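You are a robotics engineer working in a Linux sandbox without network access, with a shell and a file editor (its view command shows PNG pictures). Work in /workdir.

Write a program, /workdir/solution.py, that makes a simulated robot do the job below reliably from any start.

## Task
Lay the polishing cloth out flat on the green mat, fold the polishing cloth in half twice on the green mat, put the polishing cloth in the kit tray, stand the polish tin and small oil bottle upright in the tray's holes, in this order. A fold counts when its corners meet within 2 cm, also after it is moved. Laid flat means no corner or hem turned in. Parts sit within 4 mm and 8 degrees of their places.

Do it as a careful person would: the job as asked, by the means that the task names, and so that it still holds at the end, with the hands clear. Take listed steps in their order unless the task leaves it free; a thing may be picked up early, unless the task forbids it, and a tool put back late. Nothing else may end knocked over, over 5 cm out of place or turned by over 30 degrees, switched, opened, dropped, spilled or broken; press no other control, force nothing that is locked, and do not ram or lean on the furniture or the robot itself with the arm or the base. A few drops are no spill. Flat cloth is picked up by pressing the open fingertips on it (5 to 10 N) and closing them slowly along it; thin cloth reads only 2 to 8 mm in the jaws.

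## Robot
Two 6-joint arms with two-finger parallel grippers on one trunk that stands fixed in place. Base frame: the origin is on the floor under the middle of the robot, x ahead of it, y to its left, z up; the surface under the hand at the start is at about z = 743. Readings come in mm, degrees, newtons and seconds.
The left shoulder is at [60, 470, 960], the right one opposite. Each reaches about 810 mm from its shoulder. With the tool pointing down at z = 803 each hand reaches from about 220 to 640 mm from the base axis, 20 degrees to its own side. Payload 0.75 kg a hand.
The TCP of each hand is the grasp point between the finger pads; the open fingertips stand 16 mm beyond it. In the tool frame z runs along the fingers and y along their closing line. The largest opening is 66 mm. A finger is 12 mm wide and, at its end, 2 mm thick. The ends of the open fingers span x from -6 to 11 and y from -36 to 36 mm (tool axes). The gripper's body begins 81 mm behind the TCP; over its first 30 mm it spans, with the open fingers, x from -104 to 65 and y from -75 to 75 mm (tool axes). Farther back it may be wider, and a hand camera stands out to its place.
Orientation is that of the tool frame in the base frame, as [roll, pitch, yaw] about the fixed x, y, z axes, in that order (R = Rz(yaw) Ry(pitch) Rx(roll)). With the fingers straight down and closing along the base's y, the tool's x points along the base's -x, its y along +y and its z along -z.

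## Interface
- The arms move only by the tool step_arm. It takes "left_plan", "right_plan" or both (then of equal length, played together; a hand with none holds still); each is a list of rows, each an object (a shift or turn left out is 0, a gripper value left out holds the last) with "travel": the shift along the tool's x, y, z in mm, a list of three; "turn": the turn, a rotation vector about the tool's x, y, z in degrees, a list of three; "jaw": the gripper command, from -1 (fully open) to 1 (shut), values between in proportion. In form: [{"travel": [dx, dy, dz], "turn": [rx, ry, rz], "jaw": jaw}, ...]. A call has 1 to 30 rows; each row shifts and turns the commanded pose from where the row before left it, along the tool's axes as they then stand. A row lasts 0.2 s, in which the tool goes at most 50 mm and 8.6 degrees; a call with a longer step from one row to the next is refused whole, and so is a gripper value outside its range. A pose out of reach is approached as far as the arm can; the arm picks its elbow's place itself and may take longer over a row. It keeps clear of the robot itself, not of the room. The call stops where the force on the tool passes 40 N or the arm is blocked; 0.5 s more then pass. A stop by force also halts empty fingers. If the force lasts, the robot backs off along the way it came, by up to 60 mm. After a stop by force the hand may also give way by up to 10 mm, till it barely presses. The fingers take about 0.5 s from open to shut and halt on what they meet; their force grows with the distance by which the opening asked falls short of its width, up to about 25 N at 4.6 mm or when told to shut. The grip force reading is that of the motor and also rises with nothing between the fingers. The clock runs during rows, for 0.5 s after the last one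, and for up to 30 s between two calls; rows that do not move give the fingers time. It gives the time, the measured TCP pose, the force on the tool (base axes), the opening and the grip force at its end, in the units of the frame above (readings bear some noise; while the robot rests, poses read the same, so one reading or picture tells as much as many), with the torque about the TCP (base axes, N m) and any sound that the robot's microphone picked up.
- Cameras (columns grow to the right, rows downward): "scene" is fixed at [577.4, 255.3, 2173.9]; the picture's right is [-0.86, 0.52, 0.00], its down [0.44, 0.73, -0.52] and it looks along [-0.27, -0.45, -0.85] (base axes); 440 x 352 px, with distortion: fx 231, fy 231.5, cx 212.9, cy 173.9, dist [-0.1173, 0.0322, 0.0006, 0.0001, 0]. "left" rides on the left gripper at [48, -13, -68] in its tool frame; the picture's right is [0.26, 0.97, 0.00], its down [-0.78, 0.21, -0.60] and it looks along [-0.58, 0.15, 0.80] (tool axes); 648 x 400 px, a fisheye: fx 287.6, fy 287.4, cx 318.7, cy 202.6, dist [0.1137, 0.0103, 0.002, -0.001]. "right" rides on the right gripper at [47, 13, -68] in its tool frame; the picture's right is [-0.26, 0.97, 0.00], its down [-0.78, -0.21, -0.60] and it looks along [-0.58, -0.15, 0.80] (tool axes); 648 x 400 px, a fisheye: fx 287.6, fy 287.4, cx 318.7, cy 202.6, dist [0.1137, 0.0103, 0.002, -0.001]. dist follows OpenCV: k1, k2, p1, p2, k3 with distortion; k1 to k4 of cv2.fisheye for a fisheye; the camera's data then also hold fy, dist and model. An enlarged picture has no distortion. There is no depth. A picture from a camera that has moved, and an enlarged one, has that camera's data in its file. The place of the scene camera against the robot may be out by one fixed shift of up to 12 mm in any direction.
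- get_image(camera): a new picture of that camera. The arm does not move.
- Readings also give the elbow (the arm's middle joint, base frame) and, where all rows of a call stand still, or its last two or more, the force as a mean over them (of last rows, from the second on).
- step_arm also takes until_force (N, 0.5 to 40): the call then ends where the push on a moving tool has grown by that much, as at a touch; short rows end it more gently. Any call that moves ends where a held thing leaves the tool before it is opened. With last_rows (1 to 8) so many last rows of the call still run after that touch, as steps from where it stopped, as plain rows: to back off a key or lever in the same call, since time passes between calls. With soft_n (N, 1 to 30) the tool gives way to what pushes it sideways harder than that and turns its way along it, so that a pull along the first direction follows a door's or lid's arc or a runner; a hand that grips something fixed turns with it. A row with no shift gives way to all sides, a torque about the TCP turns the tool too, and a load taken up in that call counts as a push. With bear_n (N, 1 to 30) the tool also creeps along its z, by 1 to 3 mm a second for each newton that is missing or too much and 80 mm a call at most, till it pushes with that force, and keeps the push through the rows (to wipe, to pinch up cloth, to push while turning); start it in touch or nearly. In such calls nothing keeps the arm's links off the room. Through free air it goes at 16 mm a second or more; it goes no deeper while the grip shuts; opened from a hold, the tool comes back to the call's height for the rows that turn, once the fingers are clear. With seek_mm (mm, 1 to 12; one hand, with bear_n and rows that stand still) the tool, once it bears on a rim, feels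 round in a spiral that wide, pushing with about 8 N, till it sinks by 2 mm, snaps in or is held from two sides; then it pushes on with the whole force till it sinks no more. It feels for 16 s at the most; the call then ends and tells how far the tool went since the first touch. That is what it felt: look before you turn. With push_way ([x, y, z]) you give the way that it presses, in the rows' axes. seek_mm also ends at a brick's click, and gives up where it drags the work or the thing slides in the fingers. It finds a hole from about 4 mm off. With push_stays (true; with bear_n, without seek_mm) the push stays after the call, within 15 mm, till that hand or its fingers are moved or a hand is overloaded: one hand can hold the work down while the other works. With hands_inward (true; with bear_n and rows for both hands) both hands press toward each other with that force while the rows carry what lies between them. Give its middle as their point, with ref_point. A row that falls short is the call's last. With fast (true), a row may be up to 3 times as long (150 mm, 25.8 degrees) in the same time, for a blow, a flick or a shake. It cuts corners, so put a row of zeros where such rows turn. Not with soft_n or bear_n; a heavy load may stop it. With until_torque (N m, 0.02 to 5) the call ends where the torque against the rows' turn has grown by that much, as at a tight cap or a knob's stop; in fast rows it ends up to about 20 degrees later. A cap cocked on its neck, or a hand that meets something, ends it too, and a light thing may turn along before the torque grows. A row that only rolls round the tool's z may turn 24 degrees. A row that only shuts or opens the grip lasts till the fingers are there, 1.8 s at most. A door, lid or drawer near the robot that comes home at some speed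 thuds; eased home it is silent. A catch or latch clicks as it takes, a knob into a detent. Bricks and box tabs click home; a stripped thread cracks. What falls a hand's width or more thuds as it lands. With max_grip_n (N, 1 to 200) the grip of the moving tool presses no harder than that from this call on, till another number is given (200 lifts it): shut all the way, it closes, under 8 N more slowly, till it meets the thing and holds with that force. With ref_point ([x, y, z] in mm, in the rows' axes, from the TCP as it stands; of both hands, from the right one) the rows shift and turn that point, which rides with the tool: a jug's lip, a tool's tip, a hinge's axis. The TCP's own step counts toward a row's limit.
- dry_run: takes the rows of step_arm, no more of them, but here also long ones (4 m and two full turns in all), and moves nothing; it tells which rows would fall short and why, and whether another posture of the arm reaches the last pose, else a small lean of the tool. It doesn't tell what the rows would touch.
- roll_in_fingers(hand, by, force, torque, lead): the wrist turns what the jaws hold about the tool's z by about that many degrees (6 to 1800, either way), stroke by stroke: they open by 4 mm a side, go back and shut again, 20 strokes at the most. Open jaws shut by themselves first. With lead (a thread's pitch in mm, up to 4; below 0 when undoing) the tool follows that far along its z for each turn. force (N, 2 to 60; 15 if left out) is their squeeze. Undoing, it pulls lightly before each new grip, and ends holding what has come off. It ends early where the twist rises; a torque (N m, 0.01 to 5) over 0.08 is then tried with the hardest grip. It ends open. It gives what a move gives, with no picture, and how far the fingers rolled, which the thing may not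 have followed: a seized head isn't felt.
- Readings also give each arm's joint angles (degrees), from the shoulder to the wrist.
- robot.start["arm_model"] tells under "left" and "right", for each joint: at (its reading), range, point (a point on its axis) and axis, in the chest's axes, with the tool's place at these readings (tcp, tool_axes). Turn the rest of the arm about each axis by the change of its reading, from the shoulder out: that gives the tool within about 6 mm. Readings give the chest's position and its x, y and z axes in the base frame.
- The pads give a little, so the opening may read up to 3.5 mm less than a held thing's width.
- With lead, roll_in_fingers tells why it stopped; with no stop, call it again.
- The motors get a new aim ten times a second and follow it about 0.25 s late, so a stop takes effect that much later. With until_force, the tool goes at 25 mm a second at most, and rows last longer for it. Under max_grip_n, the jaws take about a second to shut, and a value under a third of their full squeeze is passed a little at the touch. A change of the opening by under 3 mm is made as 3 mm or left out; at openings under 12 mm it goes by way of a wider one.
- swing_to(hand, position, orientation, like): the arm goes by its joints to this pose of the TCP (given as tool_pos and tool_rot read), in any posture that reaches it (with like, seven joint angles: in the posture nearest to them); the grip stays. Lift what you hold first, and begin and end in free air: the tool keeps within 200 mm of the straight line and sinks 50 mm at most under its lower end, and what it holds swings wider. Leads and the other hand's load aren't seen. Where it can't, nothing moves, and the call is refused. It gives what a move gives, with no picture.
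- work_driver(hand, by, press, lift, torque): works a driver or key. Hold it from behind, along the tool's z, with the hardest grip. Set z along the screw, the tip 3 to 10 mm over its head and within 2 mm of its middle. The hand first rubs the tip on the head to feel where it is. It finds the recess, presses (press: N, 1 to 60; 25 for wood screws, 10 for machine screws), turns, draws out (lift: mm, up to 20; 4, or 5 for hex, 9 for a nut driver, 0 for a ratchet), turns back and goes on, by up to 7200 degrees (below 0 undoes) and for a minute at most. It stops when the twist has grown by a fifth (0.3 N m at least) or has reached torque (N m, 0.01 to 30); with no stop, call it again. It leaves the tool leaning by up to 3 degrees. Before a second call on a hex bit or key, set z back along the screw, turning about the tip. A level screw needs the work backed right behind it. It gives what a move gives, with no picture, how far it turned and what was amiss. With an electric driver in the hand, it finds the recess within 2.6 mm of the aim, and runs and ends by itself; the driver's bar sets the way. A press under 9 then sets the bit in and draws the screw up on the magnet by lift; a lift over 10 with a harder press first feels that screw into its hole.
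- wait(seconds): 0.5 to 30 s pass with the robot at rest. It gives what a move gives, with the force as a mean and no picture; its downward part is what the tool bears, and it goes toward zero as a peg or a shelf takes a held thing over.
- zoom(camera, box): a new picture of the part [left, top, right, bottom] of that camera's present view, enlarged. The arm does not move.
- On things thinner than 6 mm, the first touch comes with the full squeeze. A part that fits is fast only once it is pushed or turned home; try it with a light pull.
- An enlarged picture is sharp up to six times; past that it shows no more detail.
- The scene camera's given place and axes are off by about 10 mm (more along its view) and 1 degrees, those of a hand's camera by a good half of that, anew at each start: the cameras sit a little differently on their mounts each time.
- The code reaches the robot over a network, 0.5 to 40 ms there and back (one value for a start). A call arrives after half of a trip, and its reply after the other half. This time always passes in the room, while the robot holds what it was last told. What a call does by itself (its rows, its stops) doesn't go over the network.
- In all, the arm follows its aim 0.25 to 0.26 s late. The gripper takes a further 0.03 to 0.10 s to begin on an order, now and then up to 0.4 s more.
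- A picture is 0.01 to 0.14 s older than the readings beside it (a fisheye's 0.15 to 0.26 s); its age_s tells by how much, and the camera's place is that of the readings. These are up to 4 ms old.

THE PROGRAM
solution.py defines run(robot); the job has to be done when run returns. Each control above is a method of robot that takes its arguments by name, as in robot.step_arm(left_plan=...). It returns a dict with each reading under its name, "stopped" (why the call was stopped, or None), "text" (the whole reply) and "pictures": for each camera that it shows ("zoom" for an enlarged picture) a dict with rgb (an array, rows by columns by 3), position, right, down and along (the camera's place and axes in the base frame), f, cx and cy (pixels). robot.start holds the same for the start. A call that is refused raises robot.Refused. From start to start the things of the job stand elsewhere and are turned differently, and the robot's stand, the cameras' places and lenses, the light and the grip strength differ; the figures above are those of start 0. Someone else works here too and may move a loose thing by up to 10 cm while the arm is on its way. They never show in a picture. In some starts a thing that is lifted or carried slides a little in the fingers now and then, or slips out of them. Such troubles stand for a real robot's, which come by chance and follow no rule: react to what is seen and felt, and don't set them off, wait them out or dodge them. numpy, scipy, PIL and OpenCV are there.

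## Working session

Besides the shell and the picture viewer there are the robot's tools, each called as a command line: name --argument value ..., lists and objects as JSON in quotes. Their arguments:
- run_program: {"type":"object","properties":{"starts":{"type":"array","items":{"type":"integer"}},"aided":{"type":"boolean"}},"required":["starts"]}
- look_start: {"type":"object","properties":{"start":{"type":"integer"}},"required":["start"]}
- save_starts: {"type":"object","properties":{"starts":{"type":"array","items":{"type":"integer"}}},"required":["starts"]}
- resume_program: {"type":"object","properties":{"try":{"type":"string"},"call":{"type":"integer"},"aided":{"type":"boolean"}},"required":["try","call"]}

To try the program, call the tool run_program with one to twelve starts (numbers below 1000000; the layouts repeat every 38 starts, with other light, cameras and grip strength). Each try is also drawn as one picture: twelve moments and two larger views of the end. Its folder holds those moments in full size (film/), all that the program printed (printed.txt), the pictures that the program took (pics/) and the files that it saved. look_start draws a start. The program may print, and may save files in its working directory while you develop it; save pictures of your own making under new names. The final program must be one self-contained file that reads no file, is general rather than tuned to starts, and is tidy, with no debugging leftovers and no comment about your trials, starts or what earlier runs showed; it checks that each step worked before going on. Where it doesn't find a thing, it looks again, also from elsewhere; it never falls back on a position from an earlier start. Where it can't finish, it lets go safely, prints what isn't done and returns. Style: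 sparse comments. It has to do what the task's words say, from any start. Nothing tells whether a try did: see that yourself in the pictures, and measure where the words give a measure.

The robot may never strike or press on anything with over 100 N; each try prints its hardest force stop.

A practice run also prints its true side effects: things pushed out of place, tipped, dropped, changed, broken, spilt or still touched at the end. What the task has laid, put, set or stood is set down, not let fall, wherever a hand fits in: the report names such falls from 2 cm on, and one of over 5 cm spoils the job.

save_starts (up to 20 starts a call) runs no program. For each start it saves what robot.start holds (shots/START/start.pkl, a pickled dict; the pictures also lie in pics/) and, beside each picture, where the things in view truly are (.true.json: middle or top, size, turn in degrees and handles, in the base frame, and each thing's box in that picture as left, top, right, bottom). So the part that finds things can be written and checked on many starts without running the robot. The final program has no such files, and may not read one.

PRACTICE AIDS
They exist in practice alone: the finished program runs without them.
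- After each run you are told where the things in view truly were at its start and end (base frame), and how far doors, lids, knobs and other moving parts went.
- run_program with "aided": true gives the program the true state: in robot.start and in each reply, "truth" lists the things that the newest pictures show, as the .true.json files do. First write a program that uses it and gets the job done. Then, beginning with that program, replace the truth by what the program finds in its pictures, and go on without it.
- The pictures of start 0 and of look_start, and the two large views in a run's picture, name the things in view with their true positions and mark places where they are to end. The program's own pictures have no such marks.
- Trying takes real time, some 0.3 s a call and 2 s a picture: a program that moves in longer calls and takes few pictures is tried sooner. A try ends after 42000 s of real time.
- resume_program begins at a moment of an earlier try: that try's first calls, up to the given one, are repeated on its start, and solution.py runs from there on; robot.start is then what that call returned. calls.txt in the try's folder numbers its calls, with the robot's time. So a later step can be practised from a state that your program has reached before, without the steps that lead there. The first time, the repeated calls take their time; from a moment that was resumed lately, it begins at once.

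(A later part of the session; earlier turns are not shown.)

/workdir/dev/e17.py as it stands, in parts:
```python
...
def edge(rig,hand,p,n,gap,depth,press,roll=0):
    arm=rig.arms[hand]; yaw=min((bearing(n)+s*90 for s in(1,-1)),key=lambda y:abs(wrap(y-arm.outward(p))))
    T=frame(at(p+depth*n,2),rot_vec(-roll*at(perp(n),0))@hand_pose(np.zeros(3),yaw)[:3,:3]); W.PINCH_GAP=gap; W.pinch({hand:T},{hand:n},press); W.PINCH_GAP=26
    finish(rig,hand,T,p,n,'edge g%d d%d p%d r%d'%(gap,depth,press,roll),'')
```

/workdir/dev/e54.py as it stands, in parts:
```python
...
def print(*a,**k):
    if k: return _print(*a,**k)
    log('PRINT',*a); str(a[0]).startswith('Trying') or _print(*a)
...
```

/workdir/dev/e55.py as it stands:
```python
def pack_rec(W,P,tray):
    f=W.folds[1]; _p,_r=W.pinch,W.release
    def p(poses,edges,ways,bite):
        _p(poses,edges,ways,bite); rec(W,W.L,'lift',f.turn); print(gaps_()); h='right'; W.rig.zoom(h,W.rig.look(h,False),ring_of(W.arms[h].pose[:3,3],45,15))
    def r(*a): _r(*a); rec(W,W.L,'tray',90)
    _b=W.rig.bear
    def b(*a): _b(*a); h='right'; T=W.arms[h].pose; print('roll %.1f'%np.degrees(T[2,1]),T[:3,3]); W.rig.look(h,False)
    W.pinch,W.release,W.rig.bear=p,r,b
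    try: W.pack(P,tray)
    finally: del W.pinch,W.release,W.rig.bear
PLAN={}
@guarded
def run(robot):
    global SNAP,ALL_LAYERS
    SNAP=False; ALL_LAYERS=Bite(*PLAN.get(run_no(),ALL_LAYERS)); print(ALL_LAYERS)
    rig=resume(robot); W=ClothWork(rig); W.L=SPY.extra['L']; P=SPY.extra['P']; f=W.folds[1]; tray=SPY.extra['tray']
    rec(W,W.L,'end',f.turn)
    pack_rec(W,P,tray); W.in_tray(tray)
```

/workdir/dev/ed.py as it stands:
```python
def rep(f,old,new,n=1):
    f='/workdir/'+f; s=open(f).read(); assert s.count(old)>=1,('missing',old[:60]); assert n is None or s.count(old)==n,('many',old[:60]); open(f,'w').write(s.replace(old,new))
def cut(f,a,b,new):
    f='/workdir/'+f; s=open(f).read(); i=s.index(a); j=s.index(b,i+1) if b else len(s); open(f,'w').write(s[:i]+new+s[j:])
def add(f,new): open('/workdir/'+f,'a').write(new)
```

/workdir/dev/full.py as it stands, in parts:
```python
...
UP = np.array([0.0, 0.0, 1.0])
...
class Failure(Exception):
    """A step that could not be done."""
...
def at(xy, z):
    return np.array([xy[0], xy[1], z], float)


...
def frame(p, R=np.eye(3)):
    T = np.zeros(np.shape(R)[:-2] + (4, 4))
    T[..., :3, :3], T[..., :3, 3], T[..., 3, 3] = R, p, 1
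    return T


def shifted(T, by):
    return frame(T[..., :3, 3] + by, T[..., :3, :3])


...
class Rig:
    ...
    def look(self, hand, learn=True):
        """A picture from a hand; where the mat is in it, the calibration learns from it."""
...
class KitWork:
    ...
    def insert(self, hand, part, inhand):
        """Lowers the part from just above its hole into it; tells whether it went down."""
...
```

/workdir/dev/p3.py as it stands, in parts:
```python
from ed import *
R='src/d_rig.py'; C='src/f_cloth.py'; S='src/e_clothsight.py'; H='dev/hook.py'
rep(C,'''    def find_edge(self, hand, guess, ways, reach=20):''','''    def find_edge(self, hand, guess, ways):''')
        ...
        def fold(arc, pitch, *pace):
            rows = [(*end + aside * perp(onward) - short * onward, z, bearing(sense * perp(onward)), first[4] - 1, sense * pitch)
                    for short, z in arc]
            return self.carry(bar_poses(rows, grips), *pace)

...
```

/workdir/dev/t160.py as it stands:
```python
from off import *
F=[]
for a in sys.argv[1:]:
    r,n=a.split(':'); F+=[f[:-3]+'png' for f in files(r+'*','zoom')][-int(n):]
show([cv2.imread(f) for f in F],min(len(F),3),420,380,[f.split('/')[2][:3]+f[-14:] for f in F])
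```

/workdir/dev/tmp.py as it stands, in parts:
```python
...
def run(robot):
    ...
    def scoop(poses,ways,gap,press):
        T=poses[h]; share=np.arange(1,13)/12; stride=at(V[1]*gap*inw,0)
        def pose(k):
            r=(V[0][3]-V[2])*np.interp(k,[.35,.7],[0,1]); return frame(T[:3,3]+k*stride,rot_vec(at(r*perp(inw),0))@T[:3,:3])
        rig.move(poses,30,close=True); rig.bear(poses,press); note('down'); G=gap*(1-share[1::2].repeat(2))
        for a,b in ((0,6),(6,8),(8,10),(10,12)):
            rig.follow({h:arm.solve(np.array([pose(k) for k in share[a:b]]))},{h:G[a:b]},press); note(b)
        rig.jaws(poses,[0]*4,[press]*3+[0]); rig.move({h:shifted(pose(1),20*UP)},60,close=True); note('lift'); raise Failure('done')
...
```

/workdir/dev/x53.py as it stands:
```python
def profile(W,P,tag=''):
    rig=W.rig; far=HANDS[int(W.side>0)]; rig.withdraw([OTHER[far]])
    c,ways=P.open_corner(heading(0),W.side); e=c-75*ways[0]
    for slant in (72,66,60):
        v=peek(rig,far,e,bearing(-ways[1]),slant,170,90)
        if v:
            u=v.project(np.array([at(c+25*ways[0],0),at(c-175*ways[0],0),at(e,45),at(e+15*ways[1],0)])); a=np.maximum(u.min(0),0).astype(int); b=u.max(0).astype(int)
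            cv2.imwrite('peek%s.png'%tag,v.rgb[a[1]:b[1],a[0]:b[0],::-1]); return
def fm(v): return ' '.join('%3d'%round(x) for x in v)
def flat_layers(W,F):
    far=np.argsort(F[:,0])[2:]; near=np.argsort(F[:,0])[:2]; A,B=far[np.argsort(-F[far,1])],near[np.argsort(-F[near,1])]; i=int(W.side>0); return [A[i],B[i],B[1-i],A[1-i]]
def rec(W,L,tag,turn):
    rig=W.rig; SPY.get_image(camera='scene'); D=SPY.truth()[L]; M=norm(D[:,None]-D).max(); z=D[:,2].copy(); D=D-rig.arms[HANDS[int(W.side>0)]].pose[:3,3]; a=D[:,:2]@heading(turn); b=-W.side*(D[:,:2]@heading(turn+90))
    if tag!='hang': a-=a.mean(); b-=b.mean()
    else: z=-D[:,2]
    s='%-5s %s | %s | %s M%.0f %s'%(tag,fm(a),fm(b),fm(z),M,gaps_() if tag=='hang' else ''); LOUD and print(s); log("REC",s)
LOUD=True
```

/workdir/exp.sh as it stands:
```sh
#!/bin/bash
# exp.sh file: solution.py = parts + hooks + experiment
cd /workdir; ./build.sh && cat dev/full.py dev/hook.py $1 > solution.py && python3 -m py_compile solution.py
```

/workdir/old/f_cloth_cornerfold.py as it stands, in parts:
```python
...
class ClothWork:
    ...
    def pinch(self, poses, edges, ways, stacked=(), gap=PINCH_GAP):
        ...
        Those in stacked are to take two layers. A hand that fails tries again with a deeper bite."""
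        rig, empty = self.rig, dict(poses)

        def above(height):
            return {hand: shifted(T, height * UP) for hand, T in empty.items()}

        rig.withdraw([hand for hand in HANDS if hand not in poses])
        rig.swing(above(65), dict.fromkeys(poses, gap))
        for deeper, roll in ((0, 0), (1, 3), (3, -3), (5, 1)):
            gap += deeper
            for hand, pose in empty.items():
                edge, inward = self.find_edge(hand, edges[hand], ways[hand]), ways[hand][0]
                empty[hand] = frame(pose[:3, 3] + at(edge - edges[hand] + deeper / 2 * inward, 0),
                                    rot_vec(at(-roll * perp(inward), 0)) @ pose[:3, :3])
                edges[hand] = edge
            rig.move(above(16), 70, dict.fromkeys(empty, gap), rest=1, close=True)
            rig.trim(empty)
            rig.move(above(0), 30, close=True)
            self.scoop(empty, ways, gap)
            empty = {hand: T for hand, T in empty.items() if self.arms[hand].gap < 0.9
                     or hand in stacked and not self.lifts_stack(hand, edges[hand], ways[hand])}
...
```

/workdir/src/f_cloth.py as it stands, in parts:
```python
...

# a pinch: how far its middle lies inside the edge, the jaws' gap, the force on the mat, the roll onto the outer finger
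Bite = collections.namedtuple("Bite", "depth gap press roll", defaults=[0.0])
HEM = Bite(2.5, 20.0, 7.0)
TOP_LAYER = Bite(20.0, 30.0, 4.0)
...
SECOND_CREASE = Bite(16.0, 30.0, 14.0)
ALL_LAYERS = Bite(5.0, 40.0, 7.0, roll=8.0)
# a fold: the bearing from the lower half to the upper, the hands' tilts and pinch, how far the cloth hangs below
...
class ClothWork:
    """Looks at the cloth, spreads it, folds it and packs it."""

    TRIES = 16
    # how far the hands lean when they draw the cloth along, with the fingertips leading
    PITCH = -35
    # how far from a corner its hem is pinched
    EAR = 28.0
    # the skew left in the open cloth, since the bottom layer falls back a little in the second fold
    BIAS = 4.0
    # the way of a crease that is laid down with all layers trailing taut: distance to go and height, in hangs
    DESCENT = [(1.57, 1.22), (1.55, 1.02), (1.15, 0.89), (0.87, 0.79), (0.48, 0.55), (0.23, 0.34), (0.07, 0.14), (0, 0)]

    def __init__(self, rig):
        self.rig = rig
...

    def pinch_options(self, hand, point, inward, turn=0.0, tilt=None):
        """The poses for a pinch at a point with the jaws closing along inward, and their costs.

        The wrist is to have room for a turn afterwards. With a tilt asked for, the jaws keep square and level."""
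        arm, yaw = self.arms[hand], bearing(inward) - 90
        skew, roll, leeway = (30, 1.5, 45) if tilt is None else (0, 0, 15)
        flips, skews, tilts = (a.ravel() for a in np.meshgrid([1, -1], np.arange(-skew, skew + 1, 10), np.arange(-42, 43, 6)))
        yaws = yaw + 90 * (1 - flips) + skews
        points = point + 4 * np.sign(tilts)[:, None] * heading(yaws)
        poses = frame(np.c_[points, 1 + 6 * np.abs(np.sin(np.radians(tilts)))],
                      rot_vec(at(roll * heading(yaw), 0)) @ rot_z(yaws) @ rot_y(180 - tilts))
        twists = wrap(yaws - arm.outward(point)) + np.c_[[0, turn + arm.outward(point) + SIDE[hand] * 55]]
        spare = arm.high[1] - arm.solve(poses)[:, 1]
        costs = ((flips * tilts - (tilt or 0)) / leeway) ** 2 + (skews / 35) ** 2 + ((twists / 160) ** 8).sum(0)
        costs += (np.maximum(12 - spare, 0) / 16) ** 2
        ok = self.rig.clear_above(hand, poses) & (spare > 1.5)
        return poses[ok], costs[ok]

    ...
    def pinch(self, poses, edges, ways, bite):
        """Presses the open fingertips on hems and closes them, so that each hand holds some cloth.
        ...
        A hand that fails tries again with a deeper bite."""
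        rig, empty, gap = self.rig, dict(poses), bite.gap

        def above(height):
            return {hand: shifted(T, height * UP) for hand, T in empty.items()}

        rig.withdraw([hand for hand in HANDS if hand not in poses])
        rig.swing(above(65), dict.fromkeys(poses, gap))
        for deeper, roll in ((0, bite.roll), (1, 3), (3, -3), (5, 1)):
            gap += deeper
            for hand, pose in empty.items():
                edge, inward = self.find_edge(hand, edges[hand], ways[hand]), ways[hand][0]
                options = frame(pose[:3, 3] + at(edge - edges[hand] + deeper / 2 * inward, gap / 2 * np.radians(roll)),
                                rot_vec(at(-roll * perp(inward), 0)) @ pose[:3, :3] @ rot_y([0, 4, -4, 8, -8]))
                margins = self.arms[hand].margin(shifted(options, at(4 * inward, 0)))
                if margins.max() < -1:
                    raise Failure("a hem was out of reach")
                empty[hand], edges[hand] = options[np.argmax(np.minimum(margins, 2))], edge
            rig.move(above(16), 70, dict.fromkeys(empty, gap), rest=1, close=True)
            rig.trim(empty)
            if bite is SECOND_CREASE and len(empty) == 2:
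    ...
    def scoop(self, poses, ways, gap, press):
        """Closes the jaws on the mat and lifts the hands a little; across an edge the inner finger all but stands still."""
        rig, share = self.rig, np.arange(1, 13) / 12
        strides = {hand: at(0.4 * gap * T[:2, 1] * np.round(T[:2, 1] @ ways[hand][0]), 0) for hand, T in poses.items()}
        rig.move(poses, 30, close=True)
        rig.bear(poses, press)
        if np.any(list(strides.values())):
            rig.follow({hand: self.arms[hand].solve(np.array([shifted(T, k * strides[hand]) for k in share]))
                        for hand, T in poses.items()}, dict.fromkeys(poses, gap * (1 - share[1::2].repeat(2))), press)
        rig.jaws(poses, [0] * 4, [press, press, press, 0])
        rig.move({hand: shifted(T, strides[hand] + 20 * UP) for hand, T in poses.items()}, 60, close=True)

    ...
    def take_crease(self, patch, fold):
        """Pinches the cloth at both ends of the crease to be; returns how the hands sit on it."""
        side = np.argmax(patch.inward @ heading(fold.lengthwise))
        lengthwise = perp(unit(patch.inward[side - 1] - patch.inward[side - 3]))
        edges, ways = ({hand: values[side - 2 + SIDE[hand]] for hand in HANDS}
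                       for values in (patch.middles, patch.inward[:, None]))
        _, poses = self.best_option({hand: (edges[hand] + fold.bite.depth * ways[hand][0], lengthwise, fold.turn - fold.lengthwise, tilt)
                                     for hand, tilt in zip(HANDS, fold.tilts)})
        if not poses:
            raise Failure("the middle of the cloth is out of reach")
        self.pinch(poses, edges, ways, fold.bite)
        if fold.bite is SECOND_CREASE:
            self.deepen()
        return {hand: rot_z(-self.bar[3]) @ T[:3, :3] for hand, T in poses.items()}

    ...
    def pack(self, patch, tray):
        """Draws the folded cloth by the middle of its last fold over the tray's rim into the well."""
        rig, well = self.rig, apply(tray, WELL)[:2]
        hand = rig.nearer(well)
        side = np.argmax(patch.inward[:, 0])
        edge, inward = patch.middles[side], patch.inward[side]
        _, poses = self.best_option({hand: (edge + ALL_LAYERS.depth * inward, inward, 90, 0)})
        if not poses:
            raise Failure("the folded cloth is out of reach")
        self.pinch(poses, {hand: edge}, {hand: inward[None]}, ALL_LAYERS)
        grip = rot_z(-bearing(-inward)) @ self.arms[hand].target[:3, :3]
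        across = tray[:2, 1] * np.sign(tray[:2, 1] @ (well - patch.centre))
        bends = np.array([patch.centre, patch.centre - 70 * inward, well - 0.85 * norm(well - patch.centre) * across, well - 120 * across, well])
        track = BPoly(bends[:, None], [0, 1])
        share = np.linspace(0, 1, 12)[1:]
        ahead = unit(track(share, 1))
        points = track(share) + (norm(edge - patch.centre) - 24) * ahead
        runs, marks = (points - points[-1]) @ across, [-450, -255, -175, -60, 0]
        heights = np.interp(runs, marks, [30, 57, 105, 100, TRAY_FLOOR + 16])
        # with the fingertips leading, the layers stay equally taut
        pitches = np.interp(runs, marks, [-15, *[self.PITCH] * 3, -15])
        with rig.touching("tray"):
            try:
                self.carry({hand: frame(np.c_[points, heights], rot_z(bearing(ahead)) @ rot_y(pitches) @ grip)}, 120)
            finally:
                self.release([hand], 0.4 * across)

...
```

View /workdir/pics/a.png

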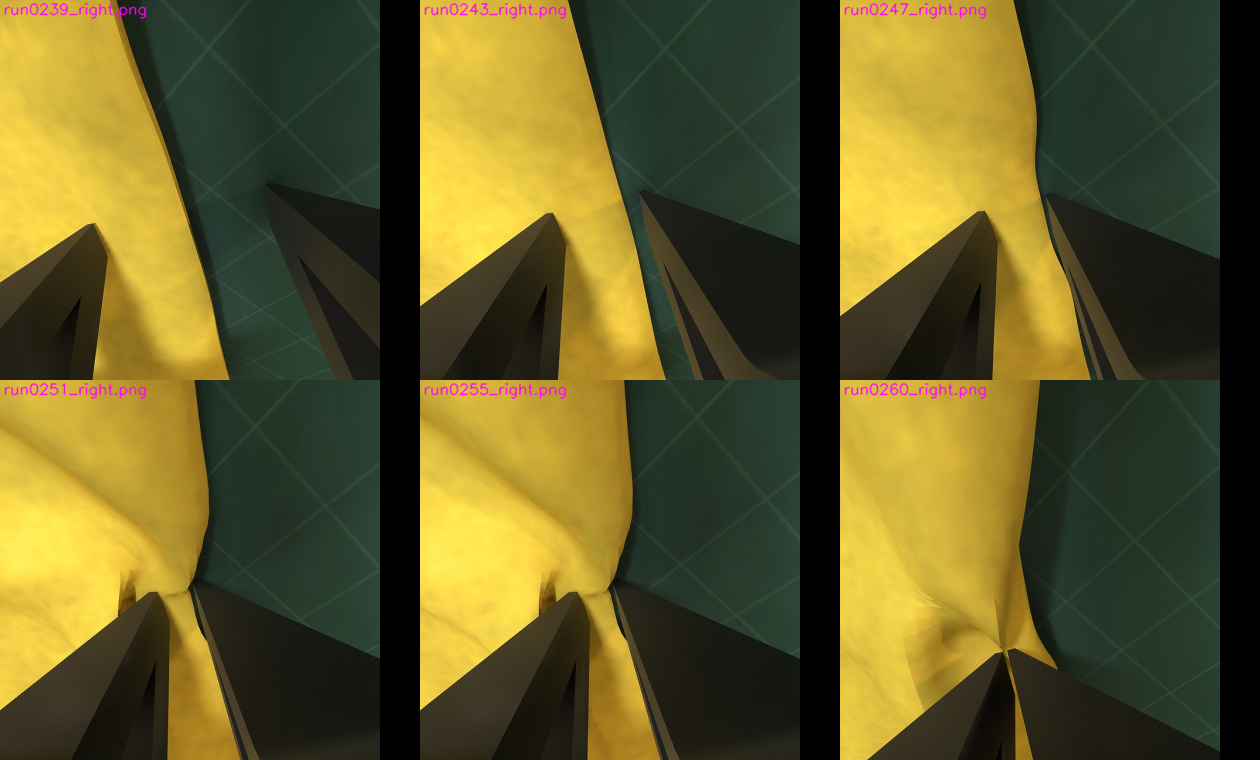

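```bash
cd /workdir && sed -i 's/^PLAN=.*/PLAN={168:((16,54,7,5),.45,5),169:((5,30,5,30),.45,30)}/; s/for a,b in ((0,6),(6,8),(8,10),(10,12))/for a,b in ((0,8),(8,12))/; s/; note(.down.)//' dev/e60.py && python3 - <<'E'
import sys; sys.path.insert(0,'dev')
from ed import *
rep('dev/e60.py',"frame(T[:3,3]+k*stride,","frame(T[:3,3]+k*(stride-UP*gap/2*abs(T[2,1])),")
E
cat dev/x53.py dev/e60.py > dev/tmp.py; ./exp.sh dev/tmp.py
```

```text
(no output)
```

resume_program --try "165_start115" --call 228 --aided true

```text
start 115: the program ran to its end; ended at 371 s after 21 calls; force stops 0; side effects: care cloth is still touched; picture: runs/168_start115/film.png
truly, at the start (base frame, mm): polishing cloth middle [370.0, 15.0, 760.0], its own corners [[332.0, 121.0, 744.0], [368.0, 17.0, 744.0], [432.0, -127.0, 744.0], [307.0, 67.0, 744.0]], 27% lying open; green mat top [393.0, 81.0, 743.0], turned -90.0 degrees; kit tray top [314.0, -304.0, 745.0], turned -90.0 degrees; polish tin middle [350.0, 391.0, 754.0], turned -119.0 degrees; small oil bottle middle [595.0, 387.0, 777.0], turned -56.0 degrees; kit tray middle [353.0, -304.0, 755.0], turned -90.0 degrees
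truly, at the end (base frame, mm): polishing cloth middle [460.0, -8.0, 754.0], its own corners [[564.0, 16.0, 744.0], [562.0, 17.0, 750.0], [570.0, 9.0, 747.0], [566.0, 7.0, 745.0]], 22% lying open; green mat top [393.0, 81.0, 743.0], turned -90.0 degrees; kit tray top [314.0, -304.0, 745.0], turned -90.0 degrees; polish tin middle [350.0, 391.0, 754.0], turned -119.0 degrees; small oil bottle middle [595.0, 387.0, 777.0], turned -56.0 degrees; kit tray middle [353.0, -304.0, 755.0], turned -90.0 degrees
((16, 54, 7, 5), 0.45, 5)
8 outer 7 inner 25 z2.3  -7  -8  -8  -9 17.6 [ 1.  8. 10.]
12 outer 22 inner 28 z2.6  -6  -7  -7  -8 5.4 [-1.  3.  9.]
lift outer 38 inner 41 z23.4  -1  -1  -1  -3 3.0 [-1. -1. -4.]
EXC Failure('done')
```

resume_program --try "165_start115" --call 228 --aided true

```text
start 115: the program ran to its end; ended at 371 s after 21 calls; force stops 0; side effects: care cloth is still touched; picture: runs/169_start115/film.png
truly, at the start (base frame, mm): polishing cloth middle [370.0, 15.0, 760.0], its own corners [[332.0, 121.0, 744.0], [368.0, 17.0, 744.0], [432.0, -127.0, 744.0], [307.0, 67.0, 744.0]], 27% lying open; green mat top [393.0, 81.0, 743.0], turned -90.0 degrees; kit tray top [314.0, -304.0, 745.0], turned -90.0 degrees; polish tin middle [350.0, 391.0, 754.0], turned -119.0 degrees; small oil bottle middle [595.0, 387.0, 777.0], turned -56.0 degrees; kit tray middle [353.0, -304.0, 755.0], turned -90.0 degrees
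truly, at the end (base frame, mm): polishing cloth middle [460.0, -9.0, 750.0], its own corners [[567.0, 10.0, 744.0], [566.0, 12.0, 749.0], [572.0, 4.0, 747.0], [568.0, 1.0, 745.0]], 24% lying open; green mat top [393.0, 81.0, 743.0], turned -90.0 degrees; kit tray top [314.0, -304.0, 745.0], turned -90.0 degrees; polish tin middle [350.0, 391.0, 754.0], turned -119.0 degrees; small oil bottle middle [595.0, 387.0, 777.0], turned -56.0 degrees; kit tray middle [353.0, -304.0, 755.0], turned -90.0 degrees
((5, 30, 5, 30), 0.45, 30)
8 outer -4 inner 4 z4.7   0  -1  -1  -1 8.8 [-5. -1. 10.]
12 outer 7 inner 10 z5.8   1   0   0  -1 2.9 [-1.  7. 12.]
lift outer 19 inner 22 z21.4   5   4   3   3 2.2 [ 5. 12. -5.]
EXC Failure('done')
```

```bash
cd /workdir/dev && python3 t160.py 168:3 169:3
```

```text
(no output)
```

View /workdir/pics/a.png

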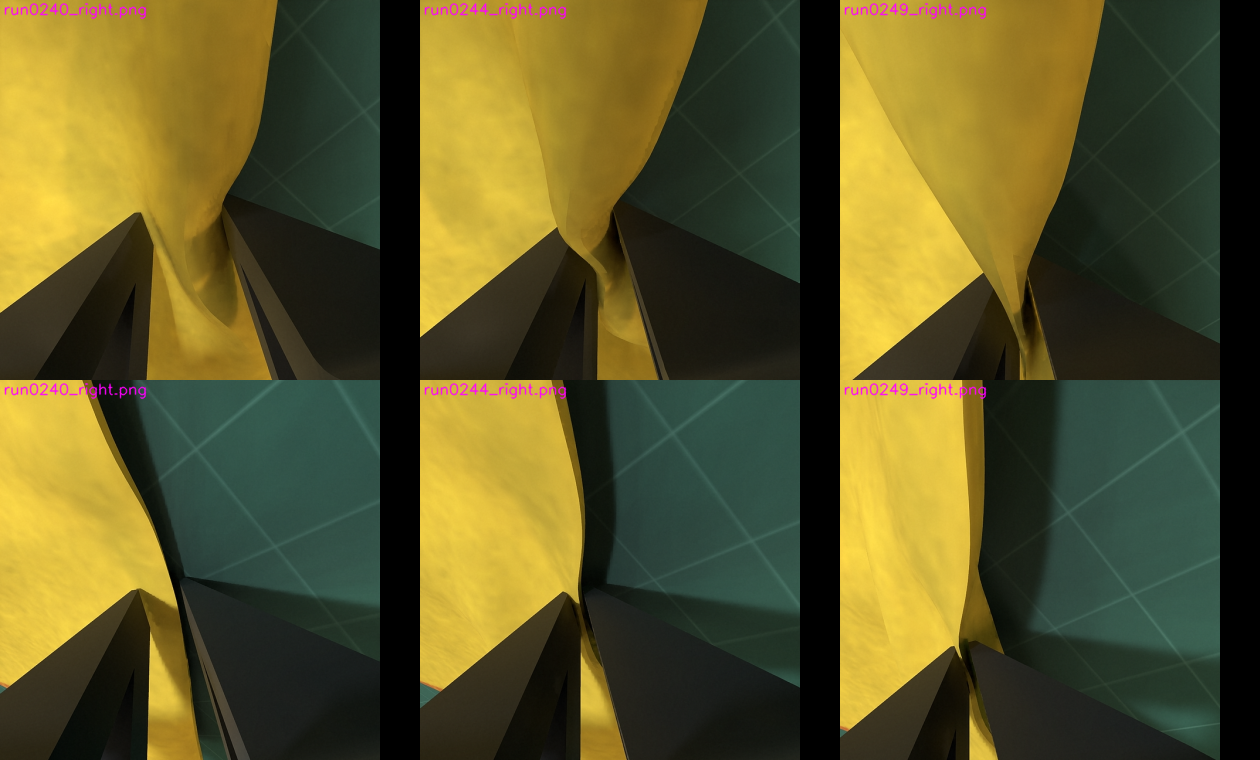

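```bash
cd /workdir/dev && cat > p1.py <<'E'
from ed import *
f='src/f_cloth.py'
rep(f,'''# a pinch: how far its middle lies inside the edge, the jaws' gap, the force on the mat, the roll onto the outer finger
Bite = collections.namedtuple("Bite", "depth gap press roll", defaults=[0.0])
''','''# a pinch: how far its middle lies inside the edge, the jaws' gap, and the force on the mat
Bite = collections.namedtuple("Bite", "depth gap press")
''')
rep(f,'Bite(5.0, 40.0, 7.0, roll=8.0)','Bite(3.0, 32.0, 4.0)')
rep(f,'((0, bite.roll), (1, 3)','((0, 0), (1, 3)')
rep(f,'deeper / 2 * inward, gap / 2 * np.radians(roll)),','deeper / 2 * inward, 0),')
rep(f,'turn=0.0, tilt=None):','turn=0.0, tilt=None, roll=1.5):')
rep(f,'''With a tilt asked for, the jaws keep square and level."""''','''With a tilt asked for, the jaws keep square to the edge.
        The roll raises the inner finger."""''')
rep(f,'skew, roll, leeway = (30, 1.5, 45) if tilt is None else (0, 0, 15)','skew, leeway = (30, 45) if tilt is None else (0, 15)')
rep(f,'fold.turn - fold.lengthwise, tilt)','fold.turn - fold.lengthwise, tilt, 0)')
rep(f,'''inward, inward, 90, 0)})
        if not poses:
            raise Failure("the folded cloth is out of reach")
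        self.pinch(poses, {hand: edge}''','''inward, inward, 90, 0, self.ROLL)})
        if not poses:
            raise Failure("the folded cloth is out of reach")
        pose = shifted(poses[hand], ALL_LAYERS.gap / 2 * abs(poses[hand][2, 1]) * UP)
        self.pinch({hand: pose}, {hand: edge}''')
rep(f,'''    # how far from a corner its hem''','''    # how far the hand rolls to get one finger under the folded cloth
    ROLL = 35
    # how far from a corner its hem''')
rep(f,'at(0.4 * gap * T[:2, 1] * np.round(T[:2, 1] @ ways[hand][0]), 0)','gap * T[:3, 1] * [0.4, 0.4, 0.5] * np.round(T[:2, 1] @ ways[hand][0])')
rep('dev/e55.py',"print('roll %.1f'%np.degrees(T[2,1]),T[:3,3]); W.rig.look(h,False)","pass")
E
python3 p1.py; cd ..; cat dev/x53.py dev/e55.py > dev/tmp.py; ./exp.sh dev/tmp.py; cat dev/t104.py | head -50
```

```text
from t42 import *
seen=set()
for s in range(38):
    rig=ideal(s)
    if not rig or tuple(rig.mat) in seen: continue
    seen.add(tuple(rig.mat)); W=ClothWork(fake(rig)); o=[]
    _p,_r=W.pinch,W.release
    W.pinch=lambda P,*a,**k:(o.append(('P',[yt(T)[1:] for h,T in P.items()])),_p(P,*a,**k))[1]
    W.release=lambda H,*a:(o.append(('R',[lean(rig.arms[h].target) for h in H])),_r(H,*a)); W.survey=lambda:None
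    try:
        W.find_edge=lambda h,g,w:g; rig.look=rig.pause=lambda *a,**k:None
        W.lay_fold(W.take_crease(patch(W.place,[163,163]),W.folds[0]),W.folds[0]); rig.withdraw()
        g=W.take_crease(patch(W.folds[0].centre,[81,163]),W.folds[1]); W.lay_fold(g,W.folds[1]); rig.withdraw()
    except Failure as e: o.append(e)
    L=np.array(rig.log); print(s,rig.mat[:2].astype(int),(W.folds[0].centre+rig.mat[:2]).astype(int),str(o).translate(str.maketrans('','',"(),'")),'ap%.0f j2 %.1f'%(L[:,0].min(),L[:,1].max()))
```

resume_program --try "165_start115" --call 228 --aided true

```text
start 115: the program ran to its end; ended at 352 s after 2 calls; force stops 0; side effects: none; picture: runs/170_start115/film.png
truly, at the start (base frame, mm): polishing cloth middle [370.0, 15.0, 760.0], its own corners [[332.0, 121.0, 744.0], [368.0, 17.0, 744.0], [432.0, -127.0, 744.0], [307.0, 67.0, 744.0]], 27% lying open; green mat top [393.0, 81.0, 743.0], turned -90.0 degrees; kit tray top [314.0, -304.0, 745.0], turned -90.0 degrees; polish tin middle [350.0, 391.0, 754.0], turned -119.0 degrees; small oil bottle middle [595.0, 387.0, 777.0], turned -56.0 degrees; kit tray middle [353.0, -304.0, 755.0], turned -90.0 degrees
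truly, at the end (base frame, mm): polishing cloth middle [457.0, -6.0, 749.0], its own corners [[564.0, 14.0, 744.0], [564.0, 14.0, 749.0], [570.0, 7.0, 747.0], [566.0, 5.0, 745.0]], 26% lying open; green mat top [393.0, 81.0, 743.0], turned -90.0 degrees; kit tray top [314.0, -304.0, 745.0], turned -90.0 degrees; polish tin middle [350.0, 391.0, 754.0], turned -119.0 degrees; small oil bottle middle [595.0, 387.0, 777.0], turned -56.0 degrees; kit tray middle [353.0, -304.0, 755.0], turned -90.0 degrees
Bite(depth=3.0, gap=32.0, press=4.0)
end    -3   2   5  -3 |   3  -5  -1   3 |   1   2   4   6 M10 
EXC Failure('the folded cloth is out of reach')
```

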